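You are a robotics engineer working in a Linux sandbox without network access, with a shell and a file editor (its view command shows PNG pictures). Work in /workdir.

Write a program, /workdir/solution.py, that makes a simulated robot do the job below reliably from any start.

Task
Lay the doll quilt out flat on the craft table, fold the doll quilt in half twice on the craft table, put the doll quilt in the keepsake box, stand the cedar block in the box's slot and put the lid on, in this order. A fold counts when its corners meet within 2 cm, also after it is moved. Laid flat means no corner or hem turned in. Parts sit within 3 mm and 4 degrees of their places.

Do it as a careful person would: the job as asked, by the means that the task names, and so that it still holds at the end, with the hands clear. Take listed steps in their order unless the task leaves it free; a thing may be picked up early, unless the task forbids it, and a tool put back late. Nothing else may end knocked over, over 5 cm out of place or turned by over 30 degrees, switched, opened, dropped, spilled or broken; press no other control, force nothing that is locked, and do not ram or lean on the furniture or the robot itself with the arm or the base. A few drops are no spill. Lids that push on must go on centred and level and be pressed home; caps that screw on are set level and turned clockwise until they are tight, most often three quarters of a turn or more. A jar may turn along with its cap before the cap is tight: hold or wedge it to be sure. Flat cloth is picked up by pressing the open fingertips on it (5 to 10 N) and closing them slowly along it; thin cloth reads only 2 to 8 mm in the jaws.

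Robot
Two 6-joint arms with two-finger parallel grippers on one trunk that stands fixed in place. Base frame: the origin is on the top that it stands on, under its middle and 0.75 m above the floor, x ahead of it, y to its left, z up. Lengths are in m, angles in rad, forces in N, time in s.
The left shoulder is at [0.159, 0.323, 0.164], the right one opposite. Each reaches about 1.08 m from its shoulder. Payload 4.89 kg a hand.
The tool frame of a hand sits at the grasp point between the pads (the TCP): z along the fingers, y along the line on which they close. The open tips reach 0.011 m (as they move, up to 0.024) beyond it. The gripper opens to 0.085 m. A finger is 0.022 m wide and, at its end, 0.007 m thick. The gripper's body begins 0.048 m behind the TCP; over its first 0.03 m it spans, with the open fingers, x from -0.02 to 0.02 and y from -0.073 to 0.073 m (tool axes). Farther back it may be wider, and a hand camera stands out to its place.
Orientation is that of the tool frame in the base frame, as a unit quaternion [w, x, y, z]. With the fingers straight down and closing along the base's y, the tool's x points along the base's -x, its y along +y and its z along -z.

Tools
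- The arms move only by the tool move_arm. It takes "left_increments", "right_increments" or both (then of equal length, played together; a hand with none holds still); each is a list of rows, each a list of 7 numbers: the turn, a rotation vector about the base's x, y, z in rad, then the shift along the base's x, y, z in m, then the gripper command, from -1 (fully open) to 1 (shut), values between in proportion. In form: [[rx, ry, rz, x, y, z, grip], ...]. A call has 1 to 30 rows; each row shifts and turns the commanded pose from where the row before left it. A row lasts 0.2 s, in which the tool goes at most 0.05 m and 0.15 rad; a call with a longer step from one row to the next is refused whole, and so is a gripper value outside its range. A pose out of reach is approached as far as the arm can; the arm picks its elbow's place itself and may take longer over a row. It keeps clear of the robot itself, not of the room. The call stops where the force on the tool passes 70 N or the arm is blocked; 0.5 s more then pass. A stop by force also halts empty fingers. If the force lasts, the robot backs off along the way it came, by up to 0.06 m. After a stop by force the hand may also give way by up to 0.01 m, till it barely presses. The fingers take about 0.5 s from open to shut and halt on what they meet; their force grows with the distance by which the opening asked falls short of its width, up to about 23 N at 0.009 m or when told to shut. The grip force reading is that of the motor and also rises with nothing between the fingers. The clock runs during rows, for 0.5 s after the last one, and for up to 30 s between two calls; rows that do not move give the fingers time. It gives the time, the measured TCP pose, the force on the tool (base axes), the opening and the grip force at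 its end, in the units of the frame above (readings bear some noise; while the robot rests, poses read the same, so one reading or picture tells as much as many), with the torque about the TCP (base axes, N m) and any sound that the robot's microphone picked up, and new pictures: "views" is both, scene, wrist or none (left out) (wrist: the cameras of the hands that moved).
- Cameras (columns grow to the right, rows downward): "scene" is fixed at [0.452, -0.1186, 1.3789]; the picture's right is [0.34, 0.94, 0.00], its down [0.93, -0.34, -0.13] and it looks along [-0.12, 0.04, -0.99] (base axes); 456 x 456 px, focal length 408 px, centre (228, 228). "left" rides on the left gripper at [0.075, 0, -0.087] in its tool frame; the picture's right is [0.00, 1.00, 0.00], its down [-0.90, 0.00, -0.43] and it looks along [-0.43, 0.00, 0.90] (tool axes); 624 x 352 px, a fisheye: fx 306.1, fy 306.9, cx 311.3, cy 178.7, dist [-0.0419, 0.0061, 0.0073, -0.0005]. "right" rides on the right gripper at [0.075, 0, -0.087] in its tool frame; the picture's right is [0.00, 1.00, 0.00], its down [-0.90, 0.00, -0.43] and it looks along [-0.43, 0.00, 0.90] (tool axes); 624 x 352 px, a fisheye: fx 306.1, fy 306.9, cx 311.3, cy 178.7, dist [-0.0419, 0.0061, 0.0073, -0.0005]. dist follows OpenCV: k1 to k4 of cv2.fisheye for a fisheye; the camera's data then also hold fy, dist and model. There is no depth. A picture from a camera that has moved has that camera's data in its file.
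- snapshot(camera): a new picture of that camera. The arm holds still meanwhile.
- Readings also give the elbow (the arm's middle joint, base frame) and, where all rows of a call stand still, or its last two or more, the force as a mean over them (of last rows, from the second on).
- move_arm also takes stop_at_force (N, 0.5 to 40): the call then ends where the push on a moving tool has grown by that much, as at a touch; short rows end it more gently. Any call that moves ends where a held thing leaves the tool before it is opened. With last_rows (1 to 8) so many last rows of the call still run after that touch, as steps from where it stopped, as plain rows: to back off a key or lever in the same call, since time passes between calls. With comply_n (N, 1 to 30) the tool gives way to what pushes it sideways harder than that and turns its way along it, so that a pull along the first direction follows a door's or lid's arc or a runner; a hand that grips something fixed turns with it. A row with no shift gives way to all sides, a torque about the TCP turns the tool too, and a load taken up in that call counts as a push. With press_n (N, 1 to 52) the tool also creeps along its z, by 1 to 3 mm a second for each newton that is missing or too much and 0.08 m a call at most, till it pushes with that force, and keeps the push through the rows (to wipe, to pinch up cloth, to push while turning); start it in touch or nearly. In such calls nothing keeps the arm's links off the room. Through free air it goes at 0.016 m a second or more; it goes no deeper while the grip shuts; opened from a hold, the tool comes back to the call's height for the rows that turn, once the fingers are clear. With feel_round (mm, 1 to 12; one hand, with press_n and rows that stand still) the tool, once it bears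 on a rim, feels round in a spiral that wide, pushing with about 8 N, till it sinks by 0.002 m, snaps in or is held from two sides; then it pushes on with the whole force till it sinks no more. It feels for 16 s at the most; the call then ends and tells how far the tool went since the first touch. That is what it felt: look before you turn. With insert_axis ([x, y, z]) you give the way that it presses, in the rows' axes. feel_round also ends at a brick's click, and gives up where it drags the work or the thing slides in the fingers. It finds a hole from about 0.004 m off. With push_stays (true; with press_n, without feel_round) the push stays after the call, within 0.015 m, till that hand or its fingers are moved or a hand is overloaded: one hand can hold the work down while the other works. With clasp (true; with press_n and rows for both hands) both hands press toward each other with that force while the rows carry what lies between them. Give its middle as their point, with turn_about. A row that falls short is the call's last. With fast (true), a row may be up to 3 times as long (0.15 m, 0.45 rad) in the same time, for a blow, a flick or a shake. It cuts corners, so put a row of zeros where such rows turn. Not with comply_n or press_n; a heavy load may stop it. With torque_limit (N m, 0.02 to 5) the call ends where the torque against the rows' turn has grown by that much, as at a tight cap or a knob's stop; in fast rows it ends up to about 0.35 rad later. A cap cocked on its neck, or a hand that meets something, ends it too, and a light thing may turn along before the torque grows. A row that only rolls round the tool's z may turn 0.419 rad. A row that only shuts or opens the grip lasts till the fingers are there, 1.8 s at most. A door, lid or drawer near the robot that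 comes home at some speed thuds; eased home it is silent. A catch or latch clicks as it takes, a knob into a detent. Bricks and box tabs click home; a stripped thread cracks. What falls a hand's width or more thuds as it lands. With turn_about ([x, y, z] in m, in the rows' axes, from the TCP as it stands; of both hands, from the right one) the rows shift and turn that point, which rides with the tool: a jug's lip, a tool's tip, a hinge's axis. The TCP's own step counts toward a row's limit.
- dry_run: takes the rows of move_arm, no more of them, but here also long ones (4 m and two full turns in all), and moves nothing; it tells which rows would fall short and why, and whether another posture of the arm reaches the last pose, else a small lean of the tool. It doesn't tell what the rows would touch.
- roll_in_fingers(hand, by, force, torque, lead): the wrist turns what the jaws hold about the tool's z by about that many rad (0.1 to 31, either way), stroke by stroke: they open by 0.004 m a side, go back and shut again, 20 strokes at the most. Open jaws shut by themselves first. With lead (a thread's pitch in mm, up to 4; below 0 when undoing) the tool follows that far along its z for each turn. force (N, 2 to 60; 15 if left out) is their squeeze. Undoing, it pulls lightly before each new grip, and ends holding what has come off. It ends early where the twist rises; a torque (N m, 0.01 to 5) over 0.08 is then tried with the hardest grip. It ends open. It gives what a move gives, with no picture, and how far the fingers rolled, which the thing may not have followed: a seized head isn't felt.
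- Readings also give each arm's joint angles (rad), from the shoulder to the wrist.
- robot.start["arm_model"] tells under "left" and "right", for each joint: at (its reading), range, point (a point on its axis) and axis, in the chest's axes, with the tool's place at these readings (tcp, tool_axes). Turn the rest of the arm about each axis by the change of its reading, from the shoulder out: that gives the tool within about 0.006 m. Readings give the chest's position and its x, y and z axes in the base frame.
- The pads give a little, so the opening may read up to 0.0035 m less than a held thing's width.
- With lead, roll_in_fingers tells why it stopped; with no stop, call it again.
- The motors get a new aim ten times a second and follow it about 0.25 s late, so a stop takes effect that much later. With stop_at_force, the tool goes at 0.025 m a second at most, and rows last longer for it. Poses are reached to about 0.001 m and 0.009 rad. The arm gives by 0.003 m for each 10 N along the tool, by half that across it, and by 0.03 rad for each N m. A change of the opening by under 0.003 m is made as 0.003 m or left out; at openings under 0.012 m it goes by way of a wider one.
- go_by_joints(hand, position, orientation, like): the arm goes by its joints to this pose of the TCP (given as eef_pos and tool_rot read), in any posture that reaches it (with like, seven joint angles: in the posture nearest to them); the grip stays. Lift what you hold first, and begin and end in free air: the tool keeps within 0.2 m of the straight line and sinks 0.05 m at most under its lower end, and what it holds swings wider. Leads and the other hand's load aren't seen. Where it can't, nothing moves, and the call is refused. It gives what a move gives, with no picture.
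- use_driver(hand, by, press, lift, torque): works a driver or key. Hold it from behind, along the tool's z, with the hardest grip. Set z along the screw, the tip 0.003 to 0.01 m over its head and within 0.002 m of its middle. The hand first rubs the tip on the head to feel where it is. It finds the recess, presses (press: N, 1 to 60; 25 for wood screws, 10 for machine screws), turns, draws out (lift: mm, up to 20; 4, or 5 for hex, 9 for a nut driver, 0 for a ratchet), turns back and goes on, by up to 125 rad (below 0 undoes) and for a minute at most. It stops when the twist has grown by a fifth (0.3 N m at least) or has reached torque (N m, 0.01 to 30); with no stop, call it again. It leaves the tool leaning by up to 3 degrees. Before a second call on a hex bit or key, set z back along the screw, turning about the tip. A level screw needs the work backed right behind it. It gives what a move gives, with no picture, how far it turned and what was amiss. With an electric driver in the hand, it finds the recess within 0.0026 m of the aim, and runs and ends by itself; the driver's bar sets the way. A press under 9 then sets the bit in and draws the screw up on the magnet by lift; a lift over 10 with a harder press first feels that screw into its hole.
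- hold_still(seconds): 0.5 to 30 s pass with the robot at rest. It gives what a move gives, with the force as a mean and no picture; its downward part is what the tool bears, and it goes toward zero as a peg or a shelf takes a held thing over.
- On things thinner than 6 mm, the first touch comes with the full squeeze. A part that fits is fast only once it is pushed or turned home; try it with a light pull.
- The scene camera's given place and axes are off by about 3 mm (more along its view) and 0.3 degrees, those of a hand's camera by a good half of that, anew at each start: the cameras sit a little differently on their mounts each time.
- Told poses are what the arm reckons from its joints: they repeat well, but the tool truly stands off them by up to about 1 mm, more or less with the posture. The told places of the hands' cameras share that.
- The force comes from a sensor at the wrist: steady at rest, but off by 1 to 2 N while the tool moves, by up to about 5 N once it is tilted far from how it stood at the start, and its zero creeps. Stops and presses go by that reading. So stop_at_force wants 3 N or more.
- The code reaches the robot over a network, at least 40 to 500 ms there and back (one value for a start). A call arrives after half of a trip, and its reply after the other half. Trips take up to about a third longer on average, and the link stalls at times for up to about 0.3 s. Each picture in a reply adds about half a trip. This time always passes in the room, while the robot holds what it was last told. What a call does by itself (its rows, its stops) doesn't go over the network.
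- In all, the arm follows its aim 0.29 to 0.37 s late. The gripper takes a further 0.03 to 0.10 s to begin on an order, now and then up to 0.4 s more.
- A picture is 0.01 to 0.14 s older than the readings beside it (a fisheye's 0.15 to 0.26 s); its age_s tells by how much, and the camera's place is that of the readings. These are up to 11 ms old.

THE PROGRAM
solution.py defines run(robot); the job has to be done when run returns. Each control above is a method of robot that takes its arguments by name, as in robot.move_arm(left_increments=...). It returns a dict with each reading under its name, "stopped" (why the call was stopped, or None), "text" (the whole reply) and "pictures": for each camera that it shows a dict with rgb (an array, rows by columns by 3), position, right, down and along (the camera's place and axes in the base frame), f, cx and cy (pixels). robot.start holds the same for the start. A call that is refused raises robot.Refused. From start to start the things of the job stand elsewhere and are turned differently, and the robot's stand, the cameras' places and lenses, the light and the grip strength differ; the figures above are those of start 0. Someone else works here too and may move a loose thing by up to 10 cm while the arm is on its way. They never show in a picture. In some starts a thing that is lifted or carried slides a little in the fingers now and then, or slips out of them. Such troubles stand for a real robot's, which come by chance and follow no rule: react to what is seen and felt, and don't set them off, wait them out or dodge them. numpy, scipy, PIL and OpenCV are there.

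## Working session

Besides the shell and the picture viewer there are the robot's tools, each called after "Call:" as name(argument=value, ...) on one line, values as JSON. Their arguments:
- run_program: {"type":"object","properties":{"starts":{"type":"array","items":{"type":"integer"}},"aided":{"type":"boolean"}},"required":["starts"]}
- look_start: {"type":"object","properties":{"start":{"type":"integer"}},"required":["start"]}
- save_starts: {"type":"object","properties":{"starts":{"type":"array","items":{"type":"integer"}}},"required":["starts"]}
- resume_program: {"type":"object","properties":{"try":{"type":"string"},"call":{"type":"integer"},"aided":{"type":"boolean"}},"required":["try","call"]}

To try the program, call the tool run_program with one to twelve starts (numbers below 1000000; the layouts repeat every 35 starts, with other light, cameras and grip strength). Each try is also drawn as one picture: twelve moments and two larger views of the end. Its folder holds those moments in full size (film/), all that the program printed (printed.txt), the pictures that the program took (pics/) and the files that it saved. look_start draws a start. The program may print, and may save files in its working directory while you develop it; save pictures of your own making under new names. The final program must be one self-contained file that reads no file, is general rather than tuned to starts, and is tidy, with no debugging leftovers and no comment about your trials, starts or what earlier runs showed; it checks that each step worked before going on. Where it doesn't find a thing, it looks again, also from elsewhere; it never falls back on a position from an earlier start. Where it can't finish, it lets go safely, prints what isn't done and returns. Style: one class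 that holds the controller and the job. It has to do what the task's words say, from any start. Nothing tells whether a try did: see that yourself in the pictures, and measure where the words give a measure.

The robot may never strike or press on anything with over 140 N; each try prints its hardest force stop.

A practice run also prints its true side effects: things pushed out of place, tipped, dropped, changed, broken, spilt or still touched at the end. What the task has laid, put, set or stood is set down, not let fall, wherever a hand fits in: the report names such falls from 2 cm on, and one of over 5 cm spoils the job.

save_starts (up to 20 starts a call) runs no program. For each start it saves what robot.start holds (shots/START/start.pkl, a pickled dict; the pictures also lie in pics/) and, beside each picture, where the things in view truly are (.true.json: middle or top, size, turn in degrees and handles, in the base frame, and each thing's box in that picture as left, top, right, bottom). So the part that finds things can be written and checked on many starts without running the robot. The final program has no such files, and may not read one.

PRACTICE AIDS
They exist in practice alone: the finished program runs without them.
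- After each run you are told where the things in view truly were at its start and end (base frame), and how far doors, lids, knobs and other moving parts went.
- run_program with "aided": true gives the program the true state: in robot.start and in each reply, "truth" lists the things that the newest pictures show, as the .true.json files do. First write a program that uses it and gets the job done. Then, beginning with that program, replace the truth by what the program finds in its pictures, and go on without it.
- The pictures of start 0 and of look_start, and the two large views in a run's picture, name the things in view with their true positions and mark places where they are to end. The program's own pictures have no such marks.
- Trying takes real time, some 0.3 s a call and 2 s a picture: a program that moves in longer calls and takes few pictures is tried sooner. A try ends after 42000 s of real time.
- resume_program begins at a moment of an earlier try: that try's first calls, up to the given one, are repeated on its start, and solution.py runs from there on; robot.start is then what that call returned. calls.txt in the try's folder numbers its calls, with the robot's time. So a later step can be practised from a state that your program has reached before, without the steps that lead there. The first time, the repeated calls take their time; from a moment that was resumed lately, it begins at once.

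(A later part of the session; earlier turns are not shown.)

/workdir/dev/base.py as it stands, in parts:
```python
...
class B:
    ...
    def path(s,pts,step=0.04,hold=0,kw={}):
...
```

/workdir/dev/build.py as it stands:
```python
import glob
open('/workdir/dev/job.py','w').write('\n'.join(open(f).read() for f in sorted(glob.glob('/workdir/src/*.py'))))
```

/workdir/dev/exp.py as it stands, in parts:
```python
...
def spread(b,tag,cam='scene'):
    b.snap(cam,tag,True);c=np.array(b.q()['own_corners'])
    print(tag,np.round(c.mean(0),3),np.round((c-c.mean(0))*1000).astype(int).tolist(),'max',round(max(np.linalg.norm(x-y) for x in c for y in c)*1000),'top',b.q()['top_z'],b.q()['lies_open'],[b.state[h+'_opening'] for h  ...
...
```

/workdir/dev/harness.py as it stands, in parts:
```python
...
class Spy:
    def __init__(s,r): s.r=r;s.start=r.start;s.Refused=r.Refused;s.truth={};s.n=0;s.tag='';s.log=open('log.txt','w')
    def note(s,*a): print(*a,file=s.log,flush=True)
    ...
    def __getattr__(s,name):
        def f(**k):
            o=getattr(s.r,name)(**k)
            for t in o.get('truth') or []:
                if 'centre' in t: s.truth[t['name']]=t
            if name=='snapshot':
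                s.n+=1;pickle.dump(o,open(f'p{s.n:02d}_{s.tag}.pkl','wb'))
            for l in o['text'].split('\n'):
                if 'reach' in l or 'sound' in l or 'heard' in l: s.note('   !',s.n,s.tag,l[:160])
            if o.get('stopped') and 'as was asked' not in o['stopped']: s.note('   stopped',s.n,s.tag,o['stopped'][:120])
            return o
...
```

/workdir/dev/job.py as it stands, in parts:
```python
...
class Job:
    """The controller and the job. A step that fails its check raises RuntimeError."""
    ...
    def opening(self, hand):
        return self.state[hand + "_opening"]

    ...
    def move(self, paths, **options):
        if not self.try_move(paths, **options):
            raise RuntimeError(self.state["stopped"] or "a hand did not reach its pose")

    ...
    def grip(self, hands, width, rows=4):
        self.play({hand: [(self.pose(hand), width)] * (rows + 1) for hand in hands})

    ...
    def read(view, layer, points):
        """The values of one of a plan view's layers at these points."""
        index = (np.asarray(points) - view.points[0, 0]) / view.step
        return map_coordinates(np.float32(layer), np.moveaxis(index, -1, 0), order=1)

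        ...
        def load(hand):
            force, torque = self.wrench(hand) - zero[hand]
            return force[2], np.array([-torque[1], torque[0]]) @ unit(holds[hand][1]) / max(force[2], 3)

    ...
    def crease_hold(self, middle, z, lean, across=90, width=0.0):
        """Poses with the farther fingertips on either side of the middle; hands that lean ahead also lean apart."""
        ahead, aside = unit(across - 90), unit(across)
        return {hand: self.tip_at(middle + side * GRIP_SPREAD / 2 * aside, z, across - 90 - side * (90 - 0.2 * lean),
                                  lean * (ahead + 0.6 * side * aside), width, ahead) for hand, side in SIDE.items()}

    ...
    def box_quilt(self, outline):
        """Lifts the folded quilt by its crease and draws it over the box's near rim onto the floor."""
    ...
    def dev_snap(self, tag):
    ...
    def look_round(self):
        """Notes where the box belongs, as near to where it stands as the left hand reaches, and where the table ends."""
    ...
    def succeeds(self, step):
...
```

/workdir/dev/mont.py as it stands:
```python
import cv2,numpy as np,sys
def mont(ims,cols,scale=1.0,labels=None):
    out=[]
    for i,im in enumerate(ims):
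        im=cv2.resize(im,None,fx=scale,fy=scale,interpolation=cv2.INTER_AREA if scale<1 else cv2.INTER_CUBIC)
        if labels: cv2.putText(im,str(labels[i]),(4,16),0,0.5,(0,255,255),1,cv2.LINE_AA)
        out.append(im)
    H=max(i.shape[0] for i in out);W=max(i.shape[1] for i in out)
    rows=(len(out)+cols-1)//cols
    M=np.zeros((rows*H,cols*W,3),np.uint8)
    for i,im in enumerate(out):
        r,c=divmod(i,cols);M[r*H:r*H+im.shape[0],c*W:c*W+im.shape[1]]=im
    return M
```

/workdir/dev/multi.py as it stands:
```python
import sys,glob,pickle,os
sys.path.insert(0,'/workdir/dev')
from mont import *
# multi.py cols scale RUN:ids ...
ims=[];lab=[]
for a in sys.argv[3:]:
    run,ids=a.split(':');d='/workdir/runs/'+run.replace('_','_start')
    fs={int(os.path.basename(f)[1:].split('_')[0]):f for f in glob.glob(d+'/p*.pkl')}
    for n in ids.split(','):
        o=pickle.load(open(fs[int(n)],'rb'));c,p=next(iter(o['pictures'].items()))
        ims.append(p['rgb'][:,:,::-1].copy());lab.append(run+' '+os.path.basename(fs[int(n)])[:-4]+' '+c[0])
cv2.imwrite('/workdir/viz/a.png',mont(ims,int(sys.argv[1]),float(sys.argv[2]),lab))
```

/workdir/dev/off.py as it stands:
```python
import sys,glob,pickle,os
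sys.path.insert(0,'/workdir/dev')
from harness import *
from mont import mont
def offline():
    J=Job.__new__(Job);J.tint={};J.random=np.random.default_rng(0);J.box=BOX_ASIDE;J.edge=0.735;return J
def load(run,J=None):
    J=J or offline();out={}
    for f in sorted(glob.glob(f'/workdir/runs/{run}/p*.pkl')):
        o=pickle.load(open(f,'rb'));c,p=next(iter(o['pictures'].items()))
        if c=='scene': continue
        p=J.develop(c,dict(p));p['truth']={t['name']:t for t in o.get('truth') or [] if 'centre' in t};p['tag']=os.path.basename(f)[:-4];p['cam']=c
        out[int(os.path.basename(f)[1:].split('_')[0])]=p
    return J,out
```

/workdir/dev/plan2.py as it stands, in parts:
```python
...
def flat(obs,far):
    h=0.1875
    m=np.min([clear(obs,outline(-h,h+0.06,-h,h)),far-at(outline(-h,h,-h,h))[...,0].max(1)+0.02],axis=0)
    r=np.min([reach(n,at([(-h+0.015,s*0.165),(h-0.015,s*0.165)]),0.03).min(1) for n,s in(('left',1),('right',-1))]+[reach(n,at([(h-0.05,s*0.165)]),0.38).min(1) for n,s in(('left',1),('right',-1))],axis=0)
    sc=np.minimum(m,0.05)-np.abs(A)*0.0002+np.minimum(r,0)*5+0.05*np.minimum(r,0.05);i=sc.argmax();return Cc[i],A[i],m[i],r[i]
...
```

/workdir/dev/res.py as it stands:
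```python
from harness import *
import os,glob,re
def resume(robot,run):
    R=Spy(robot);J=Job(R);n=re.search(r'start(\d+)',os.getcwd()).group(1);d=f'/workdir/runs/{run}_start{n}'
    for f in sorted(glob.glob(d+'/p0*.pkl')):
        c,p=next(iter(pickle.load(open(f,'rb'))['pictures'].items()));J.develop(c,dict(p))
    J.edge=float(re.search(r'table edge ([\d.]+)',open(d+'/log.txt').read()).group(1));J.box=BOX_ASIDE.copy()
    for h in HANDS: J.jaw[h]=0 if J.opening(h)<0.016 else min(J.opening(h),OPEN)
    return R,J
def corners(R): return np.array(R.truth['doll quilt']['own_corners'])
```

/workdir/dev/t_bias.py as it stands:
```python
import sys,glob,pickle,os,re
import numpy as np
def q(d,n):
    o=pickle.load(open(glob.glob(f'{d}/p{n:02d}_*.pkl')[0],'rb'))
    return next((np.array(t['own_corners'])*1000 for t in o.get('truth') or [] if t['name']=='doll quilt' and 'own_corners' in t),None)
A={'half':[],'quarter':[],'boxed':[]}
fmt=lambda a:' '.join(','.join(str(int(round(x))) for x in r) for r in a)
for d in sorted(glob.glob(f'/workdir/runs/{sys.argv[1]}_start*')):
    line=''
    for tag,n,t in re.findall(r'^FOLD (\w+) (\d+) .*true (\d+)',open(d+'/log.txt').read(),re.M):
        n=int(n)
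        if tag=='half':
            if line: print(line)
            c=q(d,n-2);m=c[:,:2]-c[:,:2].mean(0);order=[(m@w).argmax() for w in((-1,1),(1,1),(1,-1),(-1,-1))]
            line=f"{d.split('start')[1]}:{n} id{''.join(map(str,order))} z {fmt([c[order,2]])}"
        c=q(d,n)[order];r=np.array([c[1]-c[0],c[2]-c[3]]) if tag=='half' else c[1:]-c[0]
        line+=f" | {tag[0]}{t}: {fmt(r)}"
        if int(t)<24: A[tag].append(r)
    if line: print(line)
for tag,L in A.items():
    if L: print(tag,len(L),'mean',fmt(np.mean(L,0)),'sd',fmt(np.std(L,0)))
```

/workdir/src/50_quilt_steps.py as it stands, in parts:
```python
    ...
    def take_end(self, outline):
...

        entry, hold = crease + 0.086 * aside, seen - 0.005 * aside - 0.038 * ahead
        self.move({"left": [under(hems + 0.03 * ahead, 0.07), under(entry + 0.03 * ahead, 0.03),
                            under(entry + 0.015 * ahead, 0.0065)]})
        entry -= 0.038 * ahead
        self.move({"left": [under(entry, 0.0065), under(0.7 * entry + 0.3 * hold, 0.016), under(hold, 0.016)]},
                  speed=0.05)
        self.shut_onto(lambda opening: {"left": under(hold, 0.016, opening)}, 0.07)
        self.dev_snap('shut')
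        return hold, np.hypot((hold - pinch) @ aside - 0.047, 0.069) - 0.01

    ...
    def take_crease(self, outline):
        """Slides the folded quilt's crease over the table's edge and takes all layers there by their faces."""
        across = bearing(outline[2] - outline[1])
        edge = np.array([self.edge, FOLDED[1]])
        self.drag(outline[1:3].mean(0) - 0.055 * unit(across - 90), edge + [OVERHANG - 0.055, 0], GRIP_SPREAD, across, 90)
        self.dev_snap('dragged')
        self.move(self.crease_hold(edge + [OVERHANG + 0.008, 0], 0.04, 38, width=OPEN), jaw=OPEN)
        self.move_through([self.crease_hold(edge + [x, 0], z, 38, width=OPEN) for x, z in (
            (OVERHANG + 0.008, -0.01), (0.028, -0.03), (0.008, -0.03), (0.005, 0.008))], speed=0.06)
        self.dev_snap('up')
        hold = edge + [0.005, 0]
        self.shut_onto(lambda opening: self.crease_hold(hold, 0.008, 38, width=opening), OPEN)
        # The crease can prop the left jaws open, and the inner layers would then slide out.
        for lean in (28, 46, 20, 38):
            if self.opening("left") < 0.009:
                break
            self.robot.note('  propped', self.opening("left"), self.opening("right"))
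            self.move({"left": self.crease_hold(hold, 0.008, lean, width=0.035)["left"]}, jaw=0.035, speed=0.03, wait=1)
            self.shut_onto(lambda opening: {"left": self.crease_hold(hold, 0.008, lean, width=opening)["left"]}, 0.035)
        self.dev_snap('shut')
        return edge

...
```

```bash
cd /workdir; cat > solution.py <<'E'
import sys;sys.path.insert(0,'/workdir/dev')
from res import *
@guarded
def run(robot):
    R,J=resume(robot,'099');b=pickle.load(open('/workdir/runs/099_start95/p39_boxed.pkl','rb'))['truth']
    b=[t for t in b if t['name']=='keepsake box' and 'centre' in t][0];J.box=np.array([*b['centre'][:2],b['yaw']])
    edge=np.array([J.edge,FOLDED[1]]);hold=edge+[0.005,0];self=J
    def take(outline):
        def left(lean,w): return {"left": self.crease_hold(hold, 0.008, lean, width=w)["left"]}
        for _ in range(3):
            print(self.opening("left"), self.opening("right"))
            if self.opening("left") < 0.009:
                break
            self.move(left(18,0.013),speed=0.03)
            self.grip(["left"],0.02,2)
            self.move(left(46,0.02),speed=0.03,wait=1)
            self.grip(["left"],0)
            R.snapshot(camera='left');print(spread(R))
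        J.dev_snap('shut');print(spread(R))
        return edge
    J.take_crease=take;J.box_quilt(None);print(spread(R))
E
```

```text
(no output)
```

Call:
resume_program(try="runs/099_start95", call=165, aided=true)

```text
start 95: the program ran to its end; ended at 444 s after 31 calls; force stops 0; side effects: none; picture: runs/105_start95/film.png
truly, at the start (base frame, m): doll quilt middle [0.417, 0.044, 0.02], its own corners [[0.438, 0.013, 0.001], [0.511, 0.098, 0.007], [0.396, 0.168, 0.001], [0.307, -0.068, 0.002]], 28% lying open; craft table top [0.34, 0.05, 0.0], turned 90.0 degrees; keepsake box top [0.467, -0.24, 0.006], turned -86.0 degrees; keepsake box middle [0.486, -0.239, 0.032], turned -86.0 degrees; cedar block middle [0.605, 0.406, 0.009], turned 96.0 degrees; keepsake box lid middle [0.407, 0.426, 0.022], turned -162.0 degrees
truly, at the end (base frame, m): doll quilt middle [0.526, -0.327, 0.009], its own corners [[0.441, -0.236, 0.009], [0.443, -0.231, 0.008], [0.448, -0.228, 0.007], [0.443, -0.234, 0.012]], 26% lying open; keepsake box top [0.52, -0.334, 0.006], turned -1.0 degrees; keepsake box middle [0.52, -0.315, 0.032], turned -1.0 degrees; cedar block middle [0.605, 0.406, 0.009], turned 96.0 degrees; keepsake box lid middle [0.332, 0.55, 0.022], turned 180.0 degrees
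0.0136 0.0121
(13, [[1, -2, 1], [-1, 2, -1], [-5, -3, -2], [6, 2, 2]], (0.26, 0.038))
0.0128 0.0121
(13, [[1, -2, 1], [-1, 3, -1], [-5, -2, -2], [6, 3, 2]], (0.25, 0.035))
0.0112 0.0121
(13, [[1, -2, 1], [-1, 2, -1], [-5, -2, -2], [6, 3, 2]], (0.25, 0.035))
(13, [[1, -2, 1], [-1, 2, -1], [-5, -2, -2], [6, 3, 2]], (0.25, 0.035))
(11, [[-3, -4, 0], [-1, 1, -1], [4, 4, -2], [-1, -2, 3]], (0.26, 0.022))
```

```bash
cd /workdir; cat runs/105_start95/log.txt; python - <<'E'
p='/workdir/src/50_quilt_steps.py';s=open(p).read()
a=s.index("        # The crease can prop the left jaws open");b=s.index("        self.dev_snap('shut')\n        return edge")
s=s[:a]+'''        # A round crease can prop the left jaws open, and the inner layers would slide out: it is rolled flat.
        for _ in range(5):
            width = self.opening("left")
            if width < 0.009:
                break
            self.robot.note('  propped', self.opening("left"), self.opening("right"))
            for lean, opening, jaw in ((18, width, width + 0.007), (46, width + 0.007, 0)):
                self.move({"left": self.crease_hold(hold, 0.008, lean, width=opening)["left"]}, speed=0.03, wait=1)
                self.grip(["left"], jaw)
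'''+s[b:]
open(p,'w').write(s)
E
python dev/build.py; cat > dev/first.py <<'E'
import sys;sys.path.insert(0,'/workdir/dev')
from harness import *
@guarded
def run(robot):
    R=Spy(robot,1100);J=Job(R);J.look_round()
    if J.succeeds(J.pack_quilt): print('OK',spread(R)[0])
    else: J.succeeds(J.let_go)
E
python - <<'E'
p='/workdir/dev/harness.py';s=open(p).read()
s=s.replace("def __init__(s,r): s.r=r;","def __init__(s,r,cap=3000): s.cap=cap;s.r=r;")
s=s.replace("            for t in o.get('truth') or []:","            if o.get('clock',0)>s.cap: raise TimeoutError('time cap')\n            for t in o.get('truth') or []:")
open(p,'w').write(s)
E
cp dev/first.py solution.py
```

```text
    shut 5 tips [733, 95, 16] [739, -45, 8] w 0.0065 0.0121 f [ 3.3 -2.9  4.2] [-4.3  0.6  1. ] corners [591, 115, 4] [589, 119, 2] [585, 115, 1] [596, 120, 5]
    hang 6 tips [591, 94, 259] [590, -45, 260] w 0.006 0.0116 f [-0.6 -1.1 -0.7] [ 1.   1.2 -0.3] corners [586, 117, 114] [587, 123, 112] [589, 123, 115] [580, 120, 122]
    before 7 tips [351, -260, 259] [348, -401, 260] w 0.006 0.0116 f [-0.1 -1.  -0.3] [0.7 1.6 0.1] corners [345, -238, 114] [346, -232, 111] [348, -232, 115] [340, -235, 122]
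    down 9 tips [578, -265, 25] [576, -405, 23] w 0.0068 0.0116 f [-0.4 -1.   4.2] [-0.2  0.7  0.4] corners [441, -235, 9] [444, -231, 8] [449, -227, 7] [443, -234, 12]
    off 11 tips [608, -265, 141] [605, -406, 141] w 0.0296 0.0287 f [-0.3 -0.2  0.1] [ 0.5  0.2 -0.1] corners [441, -236, 9] [443, -231, 8] [448, -228, 7] [443, -234, 12]
```

Call:
run_program(starts=[70,71,72,73,74,77,78,79,80,97,103,82], aided=true)

```text
start 70: the program ran to its end; ended at 818 s after 334 calls; force stops 0; side effects: none; picture: runs/106_start70/film.png
truly, at the start (base frame, m): doll quilt middle [0.434, 0.053, 0.027], its own corners [[0.446, 0.027, 0.001], [0.497, 0.159, 0.026], [0.468, 0.172, 0.025], [0.398, -0.046, 0.001]], 19% lying open; craft table top [0.34, 0.05, 0.0], turned 90.0 degrees; keepsake box top [0.542, -0.246, 0.006], turned 162.0 degrees; keepsake box middle [0.536, -0.264, 0.032], turned 162.0 degrees; cedar block middle [0.68, 0.33, 0.03], turned 50.0 degrees; keepsake box lid middle [0.406, 0.433, 0.022], turned 106.0 degrees; cedar block board middle [0.668, 0.35, 0.004], turned 92.0 degrees
truly, at the end (base frame, m): doll quilt middle [0.525, -0.279, 0.01], its own corners [[0.453, -0.174, 0.013], [0.455, -0.182, 0.007], [0.448, -0.177, 0.008], [0.447, -0.183, 0.011]], 26% lying open; craft table top [0.34, 0.05, 0.0], turned 90.0 degrees; keepsake box top [0.522, -0.286, 0.006], turned 175.0 degrees; keepsake box middle [0.52, -0.305, 0.032], turned 175.0 degrees; cedar block middle [0.68, 0.33, 0.03], turned 50.0 degrees; keepsake box lid middle [0.33, 0.55, 0.022], turned 89.0 degrees; cedar block board middle [0.668, 0.35, 0.004], turned 92.0 degrees
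OK 11

start 71: the program ran to its end; ended at 754 s after 298 calls; force stops 0; side effects: none; picture: runs/106_start71/film.png
truly, at the start (base frame, m): doll quilt middle [0.391, 0.134, 0.024], its own corners [[0.407, 0.105, 0.001], [0.487, 0.204, 0.023], [0.358, 0.219, 0.001], [0.285, 0.031, 0.002]], 23% lying open; craft table top [0.29, 0.1, 0.0], turned 90.0 degrees; keepsake box top [0.494, -0.281, 0.006], turned 90.0 degrees; keepsake box middle [0.475, -0.281, 0.032], turned 90.0 degrees; cedar block middle [0.635, 0.458, 0.03], turned 161.0 degrees; keepsake box lid middle [0.374, 0.485, 0.022], turned 79.0 degrees
truly, at the end (base frame, m): doll quilt middle [0.519, -0.279, 0.01], its own corners [[0.439, -0.18, 0.009], [0.445, -0.182, 0.007], [0.442, -0.179, 0.011], [0.435, -0.184, 0.009]], 26% lying open; craft table top [0.29, 0.1, 0.0], turned 90.0 degrees; keepsake box top [0.522, -0.287, 0.006], turned 176.0 degrees; keepsake box middle [0.52, -0.306, 0.032], turned 176.0 degrees; cedar block middle [0.635, 0.458, 0.03], turned 161.0 degrees; keepsake box lid middle [0.374, 0.485, 0.022], turned 79.0 degrees; cedar block board middle [0.622, 0.445, 0.004], turned 83.0 degrees
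OK 10

start 72: the program ran to its end; ended at 612 s after 253 calls; force stops 0; side effects: none; picture: runs/106_start72/film.png
truly, at the start (base frame, m): doll quilt middle [0.447, 0.121, 0.021], its own corners [[0.457, 0.089, 0.001], [0.557, 0.157, 0.007], [0.499, 0.234, 0.001], [0.356, 0.017, 0.001]], 29% lying open; craft table top [0.29, 0.1, 0.0], turned 90.0 degrees; keepsake box top [0.486, -0.197, 0.006], turned 104.0 degrees; keepsake box middle [0.468, -0.201, 0.032], turned 104.0 degrees; cedar block middle [0.601, 0.369, 0.03], turned 90.0 degrees; keepsake box lid middle [0.387, 0.477, 0.022], turned 96.0 degrees
truly, at the end (base frame, m): doll quilt middle [0.52, -0.29, 0.01], its own corners [[0.439, -0.193, 0.011], [0.428, -0.199, 0.01], [0.434, -0.2, 0.009], [0.438, -0.201, 0.007]], 26% lying open; craft table top [0.29, 0.1, 0.0], turned 90.0 degrees; keepsake box top [0.521, -0.292, 0.006], turned 179.0 degrees; keepsake box middle [0.521, -0.311, 0.032], turned 179.0 degrees; cedar block middle [0.601, 0.369, 0.03], turned 90.0 degrees; keepsake box lid middle [0.387, 0.477, 0.022], turned 96.0 degrees; cedar block board middle [0.601, 0.369, 0.004], turned 90.0 degrees
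OK 13

start 73: the program ran to its end; ended at 1103 s after 439 calls; force stops 2, the hardest at 82 N; side effects: doll quilt is still touched; picture: runs/106_start73/film.png
truly, at the start (base frame, m): doll quilt middle [0.471, 0.111, 0.021], its own corners [[0.483, 0.072, 0.001], [0.586, 0.184, 0.015], [0.457, 0.182, 0.001], [0.402, 0.031, 0.001]], 24% lying open; craft table top [0.29, 0.1, 0.0], turned 90.0 degrees; keepsake box top [0.468, -0.163, 0.006], turned 83.0 degrees; keepsake box middle [0.449, -0.16, 0.032], turned 83.0 degrees; cedar block middle [0.588, 0.359, 0.03], turned -57.0 degrees; keepsake box lid middle [0.352, 0.497, 0.022], turned -3.0 degrees
truly, at the end (base frame, m): doll quilt middle [0.459, 0.061, 0.002], its own corners [[0.627, 0.249, 0.003], [0.292, 0.249, 0.001], [0.29, -0.128, 0.001], [0.62, -0.118, 0.012]], 90% lying open; craft table top [0.29, 0.1, 0.0], turned 90.0 degrees; keepsake box top [0.52, -0.333, 0.006], turned 1.0 degrees; keepsake box middle [0.52, -0.314, 0.032], turned 1.0 degrees; cedar block middle [0.588, 0.359, 0.03], turned -57.0 degrees; keepsake box lid middle [0.352, 0.497, 0.022], turned -3.0 degrees; cedar block board middle [0.618, 0.353, 0.004], turned 110.0 degrees
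EXC TimeoutError('time cap') ['pack_quilt:1291', 'fold_once:920', 'pinch_tops:782', 'play:146', 'f:17']

start 74: the program ran to its end; ended at 1102 s after 464 calls; force stops 0; side effects: none; picture: runs/106_start74/film.png
truly, at the start (base frame, m): doll quilt middle [0.426, 0.172, 0.023], its own corners [[0.439, 0.142, 0.001], [0.525, 0.25, 0.028], [0.43, 0.241, 0.001], [0.341, 0.104, 0.001]], 24% lying open; craft table top [0.29, 0.1, 0.0], turned 90.0 degrees; keepsake box top [0.484, -0.209, 0.006], turned 27.0 degrees; keepsake box middle [0.476, -0.192, 0.032], turned 27.0 degrees; cedar block middle [0.638, 0.455, 0.022], turned 170.0 degrees; keepsake box lid middle [0.363, 0.484, 0.022], turned 108.0 degrees; cedar block board middle [0.61, 0.368, 0.004], turned 83.0 degrees
truly, at the end (base frame, m): doll quilt middle [0.416, 0.038, 0.001], its own corners [[0.602, 0.223, 0.007], [0.228, 0.223, 0.001], [0.23, -0.147, 0.001], [0.589, -0.131, 0.023]], 100% lying open; craft table top [0.29, 0.1, 0.0], turned 90.0 degrees; keepsake box top [0.52, -0.337, 0.006], turned 1.0 degrees; keepsake box middle [0.52, -0.318, 0.032], turned 1.0 degrees; cedar block middle [0.638, 0.455, 0.022], turned 170.0 degrees; keepsake box lid middle [0.363, 0.484, 0.022], turned 108.0 degrees; cedar block board middle [0.61, 0.368, 0.004], turned 83.0 degrees
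EXC TimeoutError('time cap') ['pinch_edges:750', 'touch:193', 'try_move:164', 'play:146', 'f:17']

start 77: the program ran to its end; ended at 431 s after 183 calls; force stops 0; side effects: none; picture: runs/106_start77/film.png
truly, at the start (base frame, m): doll quilt middle [0.455, 0.159, 0.021], its own corners [[0.479, 0.129, 0.001], [0.546, 0.246, 0.024], [0.453, 0.302, 0.001], [0.377, 0.055, 0.001]], 29% lying open; craft table top [0.29, 0.1, 0.0], turned 90.0 degrees; keepsake box top [0.454, -0.221, 0.006], turned -71.0 degrees; keepsake box middle [0.472, -0.215, 0.032], turned -71.0 degrees; cedar block middle [0.639, 0.423, 0.03], turned 22.0 degrees; keepsake box lid middle [0.378, 0.468, 0.022], turned 100.0 degrees; cedar block board middle [0.623, 0.373, 0.004], turned 97.0 degrees
truly, at the end (base frame, m): doll quilt middle [0.52, -0.327, 0.01], its own corners [[0.433, -0.231, 0.011], [0.431, -0.237, 0.009], [0.436, -0.234, 0.009], [0.441, -0.237, 0.007]], 27% lying open; craft table top [0.29, 0.1, 0.0], turned 90.0 degrees; keepsake box top [0.52, -0.334, 0.006], turned -1.0 degrees; keepsake box middle [0.52, -0.315, 0.032], turned -1.0 degrees; cedar block middle [0.639, 0.423, 0.03], turned 22.0 degrees; keepsake box lid middle [0.378, 0.468, 0.022], turned 100.0 degrees; cedar block board middle [0.623, 0.373, 0.004], turned 97.0 degrees
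OK 11

start 78: the program ran to its end; ended at 503 s after 214 calls; force stops 1, the hardest at 82 N; side effects: none; picture: runs/106_start78/film.png
truly, at the start (base frame, m): doll quilt middle [0.43, 0.161, 0.02], its own corners [[0.446, 0.118, 0.001], [0.535, 0.195, 0.006], [0.425, 0.239, 0.001], [0.339, 0.061, 0.001]], 28% lying open; craft table top [0.29, 0.1, 0.0], turned 90.0 degrees; keepsake box top [0.52, -0.153, 0.006], turned 87.0 degrees; keepsake box middle [0.501, -0.152, 0.032], turned 87.0 degrees; cedar block middle [0.643, 0.44, 0.03], turned -171.0 degrees; keepsake box lid middle [0.376, 0.486, 0.022], turned 75.0 degrees; cedar block board middle [0.624, 0.412, 0.004], turned 82.0 degrees
truly, at the end (base frame, m): doll quilt middle [0.519, -0.331, 0.01], its own corners [[0.43, -0.244, 0.01], [0.435, -0.244, 0.008], [0.429, -0.239, 0.012], [0.427, -0.247, 0.011]], 27% lying open; craft table top [0.29, 0.1, 0.0], turned 90.0 degrees; keepsake box top [0.519, -0.335, 0.006], turned 1.0 degrees; keepsake box middle [0.519, -0.316, 0.032], turned 1.0 degrees; cedar block middle [0.643, 0.44, 0.03], turned -171.0 degrees; keepsake box lid middle [0.376, 0.486, 0.022], turned 75.0 degrees; cedar block board middle [0.624, 0.412, 0.004], turned 82.0 degrees
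OK 9

start 79: the program ran to its end; ended at 1109 s after 437 calls; force stops 1, the hardest at 82 N; side effects: none; picture: runs/106_start79/film.png
truly, at the start (base frame, m): doll quilt middle [0.437, 0.103, 0.024], its own corners [[0.453, 0.07, 0.001], [0.539, 0.186, 0.025], [0.407, 0.212, 0.001], [0.372, -0.002, 0.001]], 24% lying open; craft table top [0.29, 0.1, 0.0], turned 90.0 degrees; keepsake box top [0.463, -0.271, 0.006], turned 171.0 degrees; keepsake box middle [0.46, -0.289, 0.032], turned 171.0 degrees; cedar block middle [0.608, 0.388, 0.03], turned -30.0 degrees; keepsake box lid middle [0.389, 0.469, 0.022], turned 164.0 degrees
truly, at the end (base frame, m): doll quilt middle [0.478, 0.055, 0.001], its own corners [[0.657, -0.132, 0.001], [0.654, 0.234, 0.005], [0.301, 0.252, 0.001], [0.295, -0.117, 0.012]], 98% lying open; craft table top [0.29, 0.1, 0.0], turned 90.0 degrees; keepsake box top [0.519, -0.29, 0.006], turned 179.0 degrees; keepsake box middle [0.519, -0.309, 0.032], turned 179.0 degrees; cedar block middle [0.608, 0.388, 0.03], turned -30.0 degrees; keepsake box lid middle [0.389, 0.469, 0.022], turned 164.0 degrees; cedar block board middle [0.61, 0.419, 0.004], turned 96.0 degrees
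EXC TimeoutError('time cap') ['travel:180', 'move:168', 'try_move:164', 'play:146', 'f:17']

start 80: the program ran to its end; ended at 1101 s after 455 calls; force stops 0; side effects: none; picture: runs/106_start80/film.png
truly, at the start (base frame, m): doll quilt middle [0.353, 0.1, 0.023], its own corners [[0.377, 0.072, 0.001], [0.442, 0.182, 0.033], [0.361, 0.223, 0.001], [0.324, 0.015, 0.003]], 26% lying open; craft table top [0.29, 0.1, 0.0], turned 90.0 degrees; keepsake box top [0.469, -0.134, 0.006], turned 168.0 degrees; keepsake box middle [0.465, -0.153, 0.032], turned 168.0 degrees; cedar block middle [0.619, 0.359, 0.028], turned -51.0 degrees; keepsake box lid middle [0.372, 0.475, 0.022], turned -163.0 degrees; cedar block board middle [0.625, 0.421, 0.004], turned 95.0 degrees
truly, at the end (base frame, m): doll quilt middle [0.473, 0.044, 0.001], its own corners [[0.646, 0.226, 0.003], [0.284, 0.229, 0.001], [0.289, -0.143, 0.001], [0.649, -0.12, 0.012]], 99% lying open; craft table top [0.29, 0.1, 0.0], turned 90.0 degrees; keepsake box top [0.521, -0.292, 0.006], turned 179.0 degrees; keepsake box middle [0.52, -0.311, 0.032], turned 179.0 degrees; cedar block middle [0.619, 0.359, 0.028], turned -51.0 degrees; keepsake box lid middle [0.372, 0.475, 0.022], turned -163.0 degrees; cedar block board middle [0.625, 0.421, 0.004], turned 95.0 degrees
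EXC TimeoutError('time cap') ['spread_out:849', 'slip_off:830', 'try_move:164', 'play:146', 'f:17']

start 97: the program ran to its end; ended at 1104 s after 425 calls; force stops 0; side effects: none; picture: runs/106_start97/film.png
truly, at the start (base frame, m): doll quilt middle [0.377, 0.151, 0.026], its own corners [[0.394, 0.124, 0.001], [0.467, 0.248, 0.014], [0.379, 0.25, 0.001], [0.316, 0.055, 0.003]], 22% lying open; craft table top [0.29, 0.1, 0.0], turned 90.0 degrees; keepsake box top [0.475, -0.304, 0.006], turned 93.0 degrees; keepsake box middle [0.456, -0.305, 0.032], turned 93.0 degrees; cedar block middle [0.594, 0.458, 0.03], turned -154.0 degrees; keepsake box lid middle [0.371, 0.472, 0.022], turned 167.0 degrees; cedar block board middle [0.597, 0.452, 0.004], turned 69.0 degrees
truly, at the end (base frame, m): doll quilt middle [0.486, 0.054, 0.001], its own corners [[0.664, -0.117, 0.005], [0.678, 0.231, 0.001], [0.305, 0.243, 0.001], [0.319, -0.105, 0.02]], 99% lying open; craft table top [0.29, 0.1, 0.0], turned 90.0 degrees; keepsake box top [0.521, -0.288, 0.006], turned 176.0 degrees; keepsake box middle [0.52, -0.307, 0.032], turned 176.0 degrees; cedar block middle [0.594, 0.458, 0.03], turned -154.0 degrees; keepsake box lid middle [0.371, 0.472, 0.022], turned 167.0 degrees; cedar block board middle [0.597, 0.452, 0.004], turned 69.0 degrees
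Spreading the quilt again: the hem is not where it was seen
Spreading the quilt again: the hem is not where it was seen
Spreading the quilt again: the hem is not where it was seen
Spreading the quilt again: the hem is not where it was seen
Spreading the quilt again: the hem is not where it was seen
EXC TimeoutError('time cap') ['travel:180', 'move:168', 'try_move:164', 'play:146', 'f:17']

start 103: the program ran to its end; ended at 1103 s after 444 calls; force stops 0; side effects: none; picture: runs/106_start103/film.png
truly, at the start (base frame, m): doll quilt middle [0.399, 0.094, 0.021], its own corners [[0.416, 0.063, 0.001], [0.49, 0.186, 0.006], [0.415, 0.185, 0.018], [0.318, -0.018, 0.002]], 30% lying open; craft table top [0.34, 0.05, 0.0], turned 90.0 degrees; keepsake box top [0.569, -0.223, 0.006], turned 82.0 degrees; keepsake box middle [0.55, -0.22, 0.032], turned 82.0 degrees; cedar block middle [0.718, 0.287, 0.009], turned 26.0 degrees; keepsake box lid middle [0.41, 0.416, 0.022], turned -39.0 degrees; cedar block board middle [0.676, 0.361, 0.004], turned 79.0 degrees
truly, at the end (base frame, m): doll quilt middle [0.524, -0.329, 0.009], its own corners [[0.439, -0.234, 0.009], [0.445, -0.239, 0.007], [0.449, -0.23, 0.019], [0.435, -0.239, 0.019]], 27% lying open; craft table top [0.34, 0.05, 0.0], turned 90.0 degrees; keepsake box top [0.521, -0.339, 0.006], turned 2.0 degrees; keepsake box middle [0.52, -0.32, 0.032], turned 2.0 degrees; cedar block middle [0.718, 0.287, 0.009], turned 26.0 degrees; keepsake box lid middle [0.33, 0.549, 0.022], turned 0.0 degrees; cedar block board middle [0.676, 0.361, 0.004], turned 79.0 degrees
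EXC TimeoutError('time cap') ['travel:180', 'move:168', 'try_move:164', 'play:146', 'f:17']

start 82: the program ran to its end; ended at 499 s after 193 calls; force stops 0; side effects: none; picture: runs/106_start82/film.png
truly, at the start (base frame, m): doll quilt middle [0.435, 0.06, 0.021], its own corners [[0.458, 0.026, 0.001], [0.53, 0.152, 0.024], [0.404, 0.134, 0.001], [0.362, -0.059, 0.005]], 28% lying open; craft table top [0.34, 0.05, 0.0], turned 90.0 degrees; keepsake box top [0.481, -0.278, 0.006], turned -8.0 degrees; keepsake box middle [0.484, -0.259, 0.032], turned -8.0 degrees; cedar block middle [0.712, 0.378, 0.022], turned -70.0 degrees; keepsake box lid middle [0.441, 0.442, 0.022], turned 97.0 degrees
truly, at the end (base frame, m): doll quilt middle [0.433, 0.033, 0.007], its own corners [[0.623, 0.118, 0.003], [0.55, 0.101, 0.014], [0.258, 0.101, 0.001], [0.272, 0.097, 0.001]], 39% lying open; craft table top [0.34, 0.05, 0.0], turned 90.0 degrees; keepsake box top [0.519, -0.333, 0.006], turned -1.0 degrees; keepsake box middle [0.52, -0.314, 0.032], turned -1.0 degrees; cedar block middle [0.712, 0.378, 0.022], turned -70.0 degrees; keepsake box lid middle [0.441, 0.442, 0.022], turned 97.0 degrees; cedar block board middle [0.673, 0.324, 0.004], turned 101.0 degrees
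Failed: the quilt's end is not in the fingers
```

```bash
cd /workdir; python dev/t_bias.py 106; for s in 70 71 72 73 74 77 78 79 80 82 97 103; do echo "== $s"; grep -E "^FAILED|^laid|^smoothed|stopped|propped|across" runs/106_start$s/log.txt | cut -c1-130 | grep -v "^laid"; echo "rounds $(grep -c ^laid runs/106_start$s/log.txt)"; done
```

```text
103:40 id1032 z 1,1,1,1 | h7: -4,5,2 -3,2,1 | q18: -5,5,2 -1,2,11 8,9,13
70:30 id1230 z 11,1,6,1 | h16: -4,4,1 -15,4,5 | q11: -4,4,2 0,0,4 3,9,6 | b11: -7,5,1 -8,-1,4 -2,8,6
71:26 id0321 z 1,1,1,10 | h7: 373,-4,-2 373,0,0 | q10: 1,-3,2 5,2,3 1,-6,-1 | b10: -4,-4,0 3,1,2 6,-2,-2
72:21 id3210 z 1,1,6,1 | h7: -3,4,2 -1,6,4 | q14: -3,3,2 -9,4,3 4,10,4 | b13: -4,1,2 -10,2,3 1,8,4
77:15 id2103 z 1,1,1,6 | h8: 374,-2,1 373,3,0 | q9: -1,-9,0 3,-5,3 3,-7,-2 | b11: -5,-3,0 -3,3,2 5,-3,-2
78:19 id1032 z 1,14,6,1 | h13: -2,5,11 -11,3,7 | q14: -2,4,9 1,1,10 2,8,11 | b9: -5,0,2 -8,-3,3 -6,5,4
82:20 id3210 z 1,1,2,1 | h15: -14,5,0 -14,6,0
half 7 mean 103,2,2 100,3,2 sd 171,3,4 173,2,3
quarter 6 mean -2,1,3 0,1,6 4,4,5 sd 2,5,3 4,3,3 2,7,6
boxed 5 mean -5,0,1 -5,0,3 1,3,2 sd 1,3,1 5,2,1 4,5,3
== 70
smoothed 20 412.7 (0.92, 0.026) corners 3 flat False [10. 40.  5.  5.]
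smoothed 26 573.1 (1.0, 0.012) corners 2 flat True [ 3. 12.  4.  8.]
  across 93.27568393315744 [0.435 0.    0.    0.   ]
rounds 4
== 71
smoothed 22 505.1 (1.0, 0.015) corners 4 flat True [5. 3. 6. 3.]
  across 180.93029399848035 [0.    0.    0.    0.547]
rounds 4
== 72
smoothed 17 369.2 (0.99, 0.008) corners 4 flat True [5. 5. 5. 2.]
  across 90.35789099718801 [0.635 0.    0.    0.002]
rounds 3
== 73
smoothed 19 397.4 (1.0, 0.015) corners 3 flat False [ 5.  3. 15.  4.]
   stopped 22 survey stopped in row 1 (left hand): the force on the tool passed its limit at 81 N (the readings are from after the
smoothed 23 495.1 (1.0, 0.018) corners 3 flat False [ 4.  6. 13.  4.]
smoothed 27 600.6 (1.0, 0.015) corners 3 flat False [ 3.  5. 13.  2.]
smoothed 31 702.0 (1.0, 0.016) corners 3 flat False [ 4.  8. 16.  4.]
smoothed 38 875.4 (1.0, 0.019) corners 3 flat False [ 6. 12. 12.  5.]
   stopped 41 survey stopped in row 1 (left hand): the force on the tool passed its limit at 82 N (the readings are from after the
smoothed 42 973.9 (0.99, 0.016) corners 2 flat False [ 7. 15. 15.  5.]
smoothed 46 1075.1 (1.0, 0.012) corners 4 flat True [6. 9. 5. 2.]
  across 89.51987203825459 [0.    0.    0.651 0.   ]
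rounds 11
== 74
smoothed 16 296.6 (1.0, 0.017) corners 3 flat False [ 3. 13.  2.  5.]
smoothed 20 394.9 (1.0, 0.021) corners 4 flat False [ 3. 15.  2.  4.]
smoothed 24 489.2 (0.99, 0.02) corners 4 flat False [ 4. 17.  2.  4.]
smoothed 28 586.2 (0.99, 0.017) corners 4 flat False [ 3. 16.  3.  4.]
smoothed 32 683.4 (0.98, 0.024) corners 3 flat False [ 6. 17.  1.  9.]
smoothed 37 783.4 (0.99, 0.021) corners 3 flat False [ 7. 20.  4.  5.]
smoothed 41 883.6 (1.0, 0.022) corners 3 flat False [ 5. 18.  3.  5.]
smoothed 45 987.0 (1.0, 0.022) corners 3 flat False [ 5. 19.  3.  3.]
smoothed 49 1084.6 (1.0, 0.023) corners 3 flat False [ 5. 15.  2.  4.]
rounds 11
== 77
smoothed 11 192.4 (0.99, 0.008) corners 4 flat True [8. 3. 5. 3.]
  across 180.1563273170571 [0.    0.648 0.    0.   ]
rounds 1
== 78
   stopped 14 survey stopped in row 2 (left hand): the force on the tool passed its limit at 82 N (the readings are from after the
smoothed 15 270.8 (1.0, 0.014) corners 4 flat True [3. 3. 6. 6.]
  across 87.31706189481865 [0.    0.    0.671 0.   ]
rounds 2
== 79
   stopped 14 close stopped in row 3 (left hand): the force on the tool passed its limit at 82 N (the readings are from after the 
   stopped 17 close stopped in row 3 (right hand): the held thing left the tool; the commanded pose is now the measured one
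smoothed 19 408.4 (1.0, 0.012) corners 3 flat False [17.  4.  5.  4.]
smoothed 23 513.7 (1.0, 0.012) corners 3 flat False [16.  7.  5.  3.]
smoothed 27 615.0 (1.0, 0.012) corners 3 flat False [14.  7.  1.  3.]
smoothed 31 717.5 (1.0, 0.012) corners 3 flat False [14.  6.  2.  3.]
smoothed 35 822.5 (1.0, 0.012) corners 3 flat False [13.  6.  6.  4.]
smoothed 39 926.0 (1.0, 0.012) corners 4 flat False [13.  5.  2.  3.]
smoothed 43 1028.5 (1.0, 0.012) corners 4 flat False [13.  6.  2.  4.]
rounds 11
== 80
smoothed 16 270.2 (0.9, 0.022) corners 2 flat False [15.  4. 46.  6.]
smoothed 20 372.7 (1.0, 0.014) corners 3 flat False [ 4. 14.  4.  6.]
smoothed 24 470.3 (1.0, 0.017) corners 4 flat False [ 4. 17.  4.  5.]
smoothed 28 565.3 (0.99, 0.02) corners 4 flat False [ 4. 16.  3.  4.]
smoothed 32 667.5 (1.0, 0.024) corners 3 flat False [ 6. 19.  3.  3.]
smoothed 36 761.7 (1.0, 0.022) corners 4 flat False [ 7. 16.  3.  2.]
smoothed 40 854.7 (1.0, 0.023) corners 4 flat False [ 6. 16.  4.  3.]
smoothed 44 950.4 (1.0, 0.024) corners 3 flat False [ 6. 20.  6.  3.]
smoothed 48 1044.5 (1.0, 0.021) corners 4 flat False [ 5. 16.  7.  3.]
rounds 10
== 82
smoothed 9 190.4 (0.91, 0.03) corners 1 flat False [37. 17.  7. 24.]
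smoothed 16 368.5 (1.0, 0.009) corners 4 flat True [7. 4. 7. 5.]
  across 90.84787548823181 [0.522 0.    0.    0.   ]
FAILED 22 480.9 the quilt's end is not in the fingers
rounds 3
== 97
smoothed 25 477.0 (0.98, 0.02) corners 3 flat False [ 4.  6.  7. 34.]
smoothed 29 584.9 (1.0, 0.018) corners 3 flat False [ 5. 10. 19.  6.]
smoothed 33 686.7 (1.0, 0.024) corners 3 flat False [ 3.  8. 21.  5.]
smoothed 37 794.8 (1.0, 0.014) corners 3 flat False [ 4. 10. 16.  5.]
rounds 15
== 103
smoothed 28 643.9 (0.97, 0.021) corners 3 flat False [ 8. 25.  6.  0.]
smoothed 32 752.5 (1.0, 0.009) corners 3 flat False [ 4. 37.  1.  5.]
smoothed 36 858.8 (1.0, 0.007) corners 4 flat True [3. 4. 1. 4.]
  across 89.6878903858494 [0.    0.    0.701 0.   ]
  propped 0.0105 0.0053
rounds 9
```

```bash
cd /workdir; cat dev/corner.py | head -40; ls runs/106_start74/*.pkl | tr '\n' ' ' | sed 's#runs/106_start74/##g'; cat runs/106_start74/log.txt | cut -c1-160 | head -40
```

```text
import sys;sys.path.insert(0,'/workdir/dev')
from off import *
# corner.py RUN_start:cornerindex ...  crops round one true corner in every picture that sees it
ims=[];lab=[]
for a in sys.argv[1:]:
    run,n0,xy=a.split(':');J,P=load(run.replace('_','_start'));lo,hi=map(int,n0.split('-'))
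    c=np.array(P[hi]['truth']['doll quilt']['own_corners']);k=((c[:,:2]-c[:,:2].mean(0))@[{'f':1,'n':-1}[xy[0]],{'l':1,'r':-1}[xy[1]]]).argmax()
    for n in range(lo,hi+1):
        p=P[n];q=p['truth'].get('doll quilt')
        if not q: continue
        c=np.array(q['own_corners'][k]);d=length(p['position']-c)
        if p['position'][2]<0.3 and d>0.27: continue
        g=J.grid(c,0.06,0.0007);px=J.project(p,np.insert(g,2,0.003,-1)).astype(np.float32)
        im=cv2.remap(p['rgb'][...,::-1].copy(),px,None,cv2.INTER_CUBIC);cv2.circle(im,(86,86),2,(0,255,0),-1)
        ims.append(im);lab.append(f"{run[4:]}:{n} z{c[2]*1000:.0f} t{q['top_z']*1000:.0f}")
cv2.imwrite('/workdir/viz/a.png',mont(ims,9,1,lab))
k07.pkl k09.pkl k12.pkl k16.pkl k20.pkl k24.pkl k28.pkl k32.pkl k37.pkl k41.pkl k45.pkl k49.pkl p01_.pkl p02_room.pkl p03_room.pkl p04_lid.pkl p05_lid.pkl p06_survey.pkl p07_survey.pkl p08_close.pkl p09_survey.pkl p10_close.pkl p11_close.pkl p12_survey.pkl p13_close.pkl p14_close.pkl p15_survey.pkl p16_survey.pkl p17_close.pkl p18_close.pkl p19_survey.pkl p20_survey.pkl p21_close.pkl p22_close.pkl p23_survey.pkl p24_survey.pkl p25_close.pkl p26_close.pkl p27_survey.pkl p28_survey.pkl p29_close.pkl p30_close.pkl p31_survey.pkl p32_survey.pkl p33_close.pkl p34_close.pkl p35_survey.pkl p36_survey.pkl p37_survey.pkl p38_close.pkl p39_close.pkl p40_survey.pkl p41_survey.pkl p42_close.pkl p43_close.pkl p44_survey.pkl p45_survey.pkl p46_close.pkl p47_close.pkl p48_survey.pkl p49_survey.pkl p50_close.pkl p51_close.pkl   table edge 0.6854 [ 0.8  0.1 -0.1]
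  edge {'left': [-1.5, 3.1, 9.3, 2.6]}
  pinched {'left': 0.0036}
  spread 0.12
laid 9 125.5 (0.38, 0.045) corners 3 open 0.18 toward 1
  edge {'left': [-1.9, 2.0, 9.1, 11.9], 'right': [-2.6, 1.4, 8.9, 1.1]}
  pinched {'left': 0.0032, 'right': 0.0024}
  spread 0.35920005567928304
laid 12 200.2 (0.55, 0.045) corners 1 open 0.57 toward -1
  edge {'left': [-3.2, 2.2, 8.4, 8.5], 'right': [-1.9, 1.4, 9.6, 6.8]}
  pinched {'left': 0.0024, 'right': 0.0024}
  spread 0.32480006157634883
laid 15 268.1 (0.98, 0.02) corners 2 open 1.01 toward 1
  dragged {'left': array([2. , 0.1, 4.9]), 'right': array([1.2, 0.2, 2.9])}
smoothed 16 296.6 (1.0, 0.017) corners 3 flat False [ 3. 13.  2.  5.]
  edge {'left': [-3.9, 1.8, 11.5, -3.0], 'right': [-4.6, 2.0, 10.5, 15.0]}
  pinched {'left': 0.0029, 'right': 0.0029}
  spread 0.32
laid 19 366.1 (1.0, 0.015) corners 3 open 1.02 toward 1
  dragged {'left': array([1.7, 0.3, 4.9]), 'right': array([1.5, 0. , 6.4])}
smoothed 20 394.9 (1.0, 0.021) corners 4 flat False [ 3. 15.  2.  4.]
  edge {'left': [-3.2, 1.9, 9.2, 11.3], 'right': [-2.8, 1.6, 9.7, 8.5]}
  pinched {'left': 0.0024, 'right': 0.0024}
  spread 0.31210129765830835
laid 23 461.3 (0.98, 0.019) corners 2 open 1.01 toward 1
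  dragged {'left': array([1.1, 1. , 4.8]), 'right': array([0.3, 0.5, 3.6])}
smoothed 24 489.2 (0.99, 0.02) corners 4 flat False [ 4. 17.  2.  4.]
  edge {'left': [-4.7, 2.4, 11.1, 0.5], 'right': [-3.4, 1.5, 10.3, 5.7]}
  pinched {'left': 0.0024, 'right': 0.0024}
  spread 0.3180000628930756
laid 27 558.3 (0.98, 0.014) corners 2 open 1.02 toward 1
  dragged {'left': array([1.5, 0.7, 5.1]), 'right': array([0.8, 0.9, 5.1])}
smoothed 28 586.2 (0.99, 0.017) corners 4 flat False [ 3. 16.  3.  4.]
  edge {'left': [-2.4, 1.3, 9.6, 8.4], 'right': [-2.9, 1.0, 11.9, 2.3]}
  pinched {'left': 0.0029, 'right': 0.0019}
  spread 0.33080037787161004
laid 31 655.3 (0.99, 0.019) corners 3 open 1.03 toward -1
  dragged {'left': array([-2. ,  0.1,  4.5]), 'right': array([-2.8,  0.2,  5.6])}
smoothed 32 683.4 (0.98, 0.024) corners 3 flat False [ 6. 17.  1.  9.]
  edge {'left': [-3.0, 2.3, 8.7, 9.5], 'right': [-4.4, 2.1, 10.5, 6.0]}
```

```bash
cd /workdir; python dev/multi.py 3 1.0 106_74:16,17,18 106_80:20,21,22 106_79:19,20,21 106_73:19,20,21 && echo ok
```

```text
ok
```

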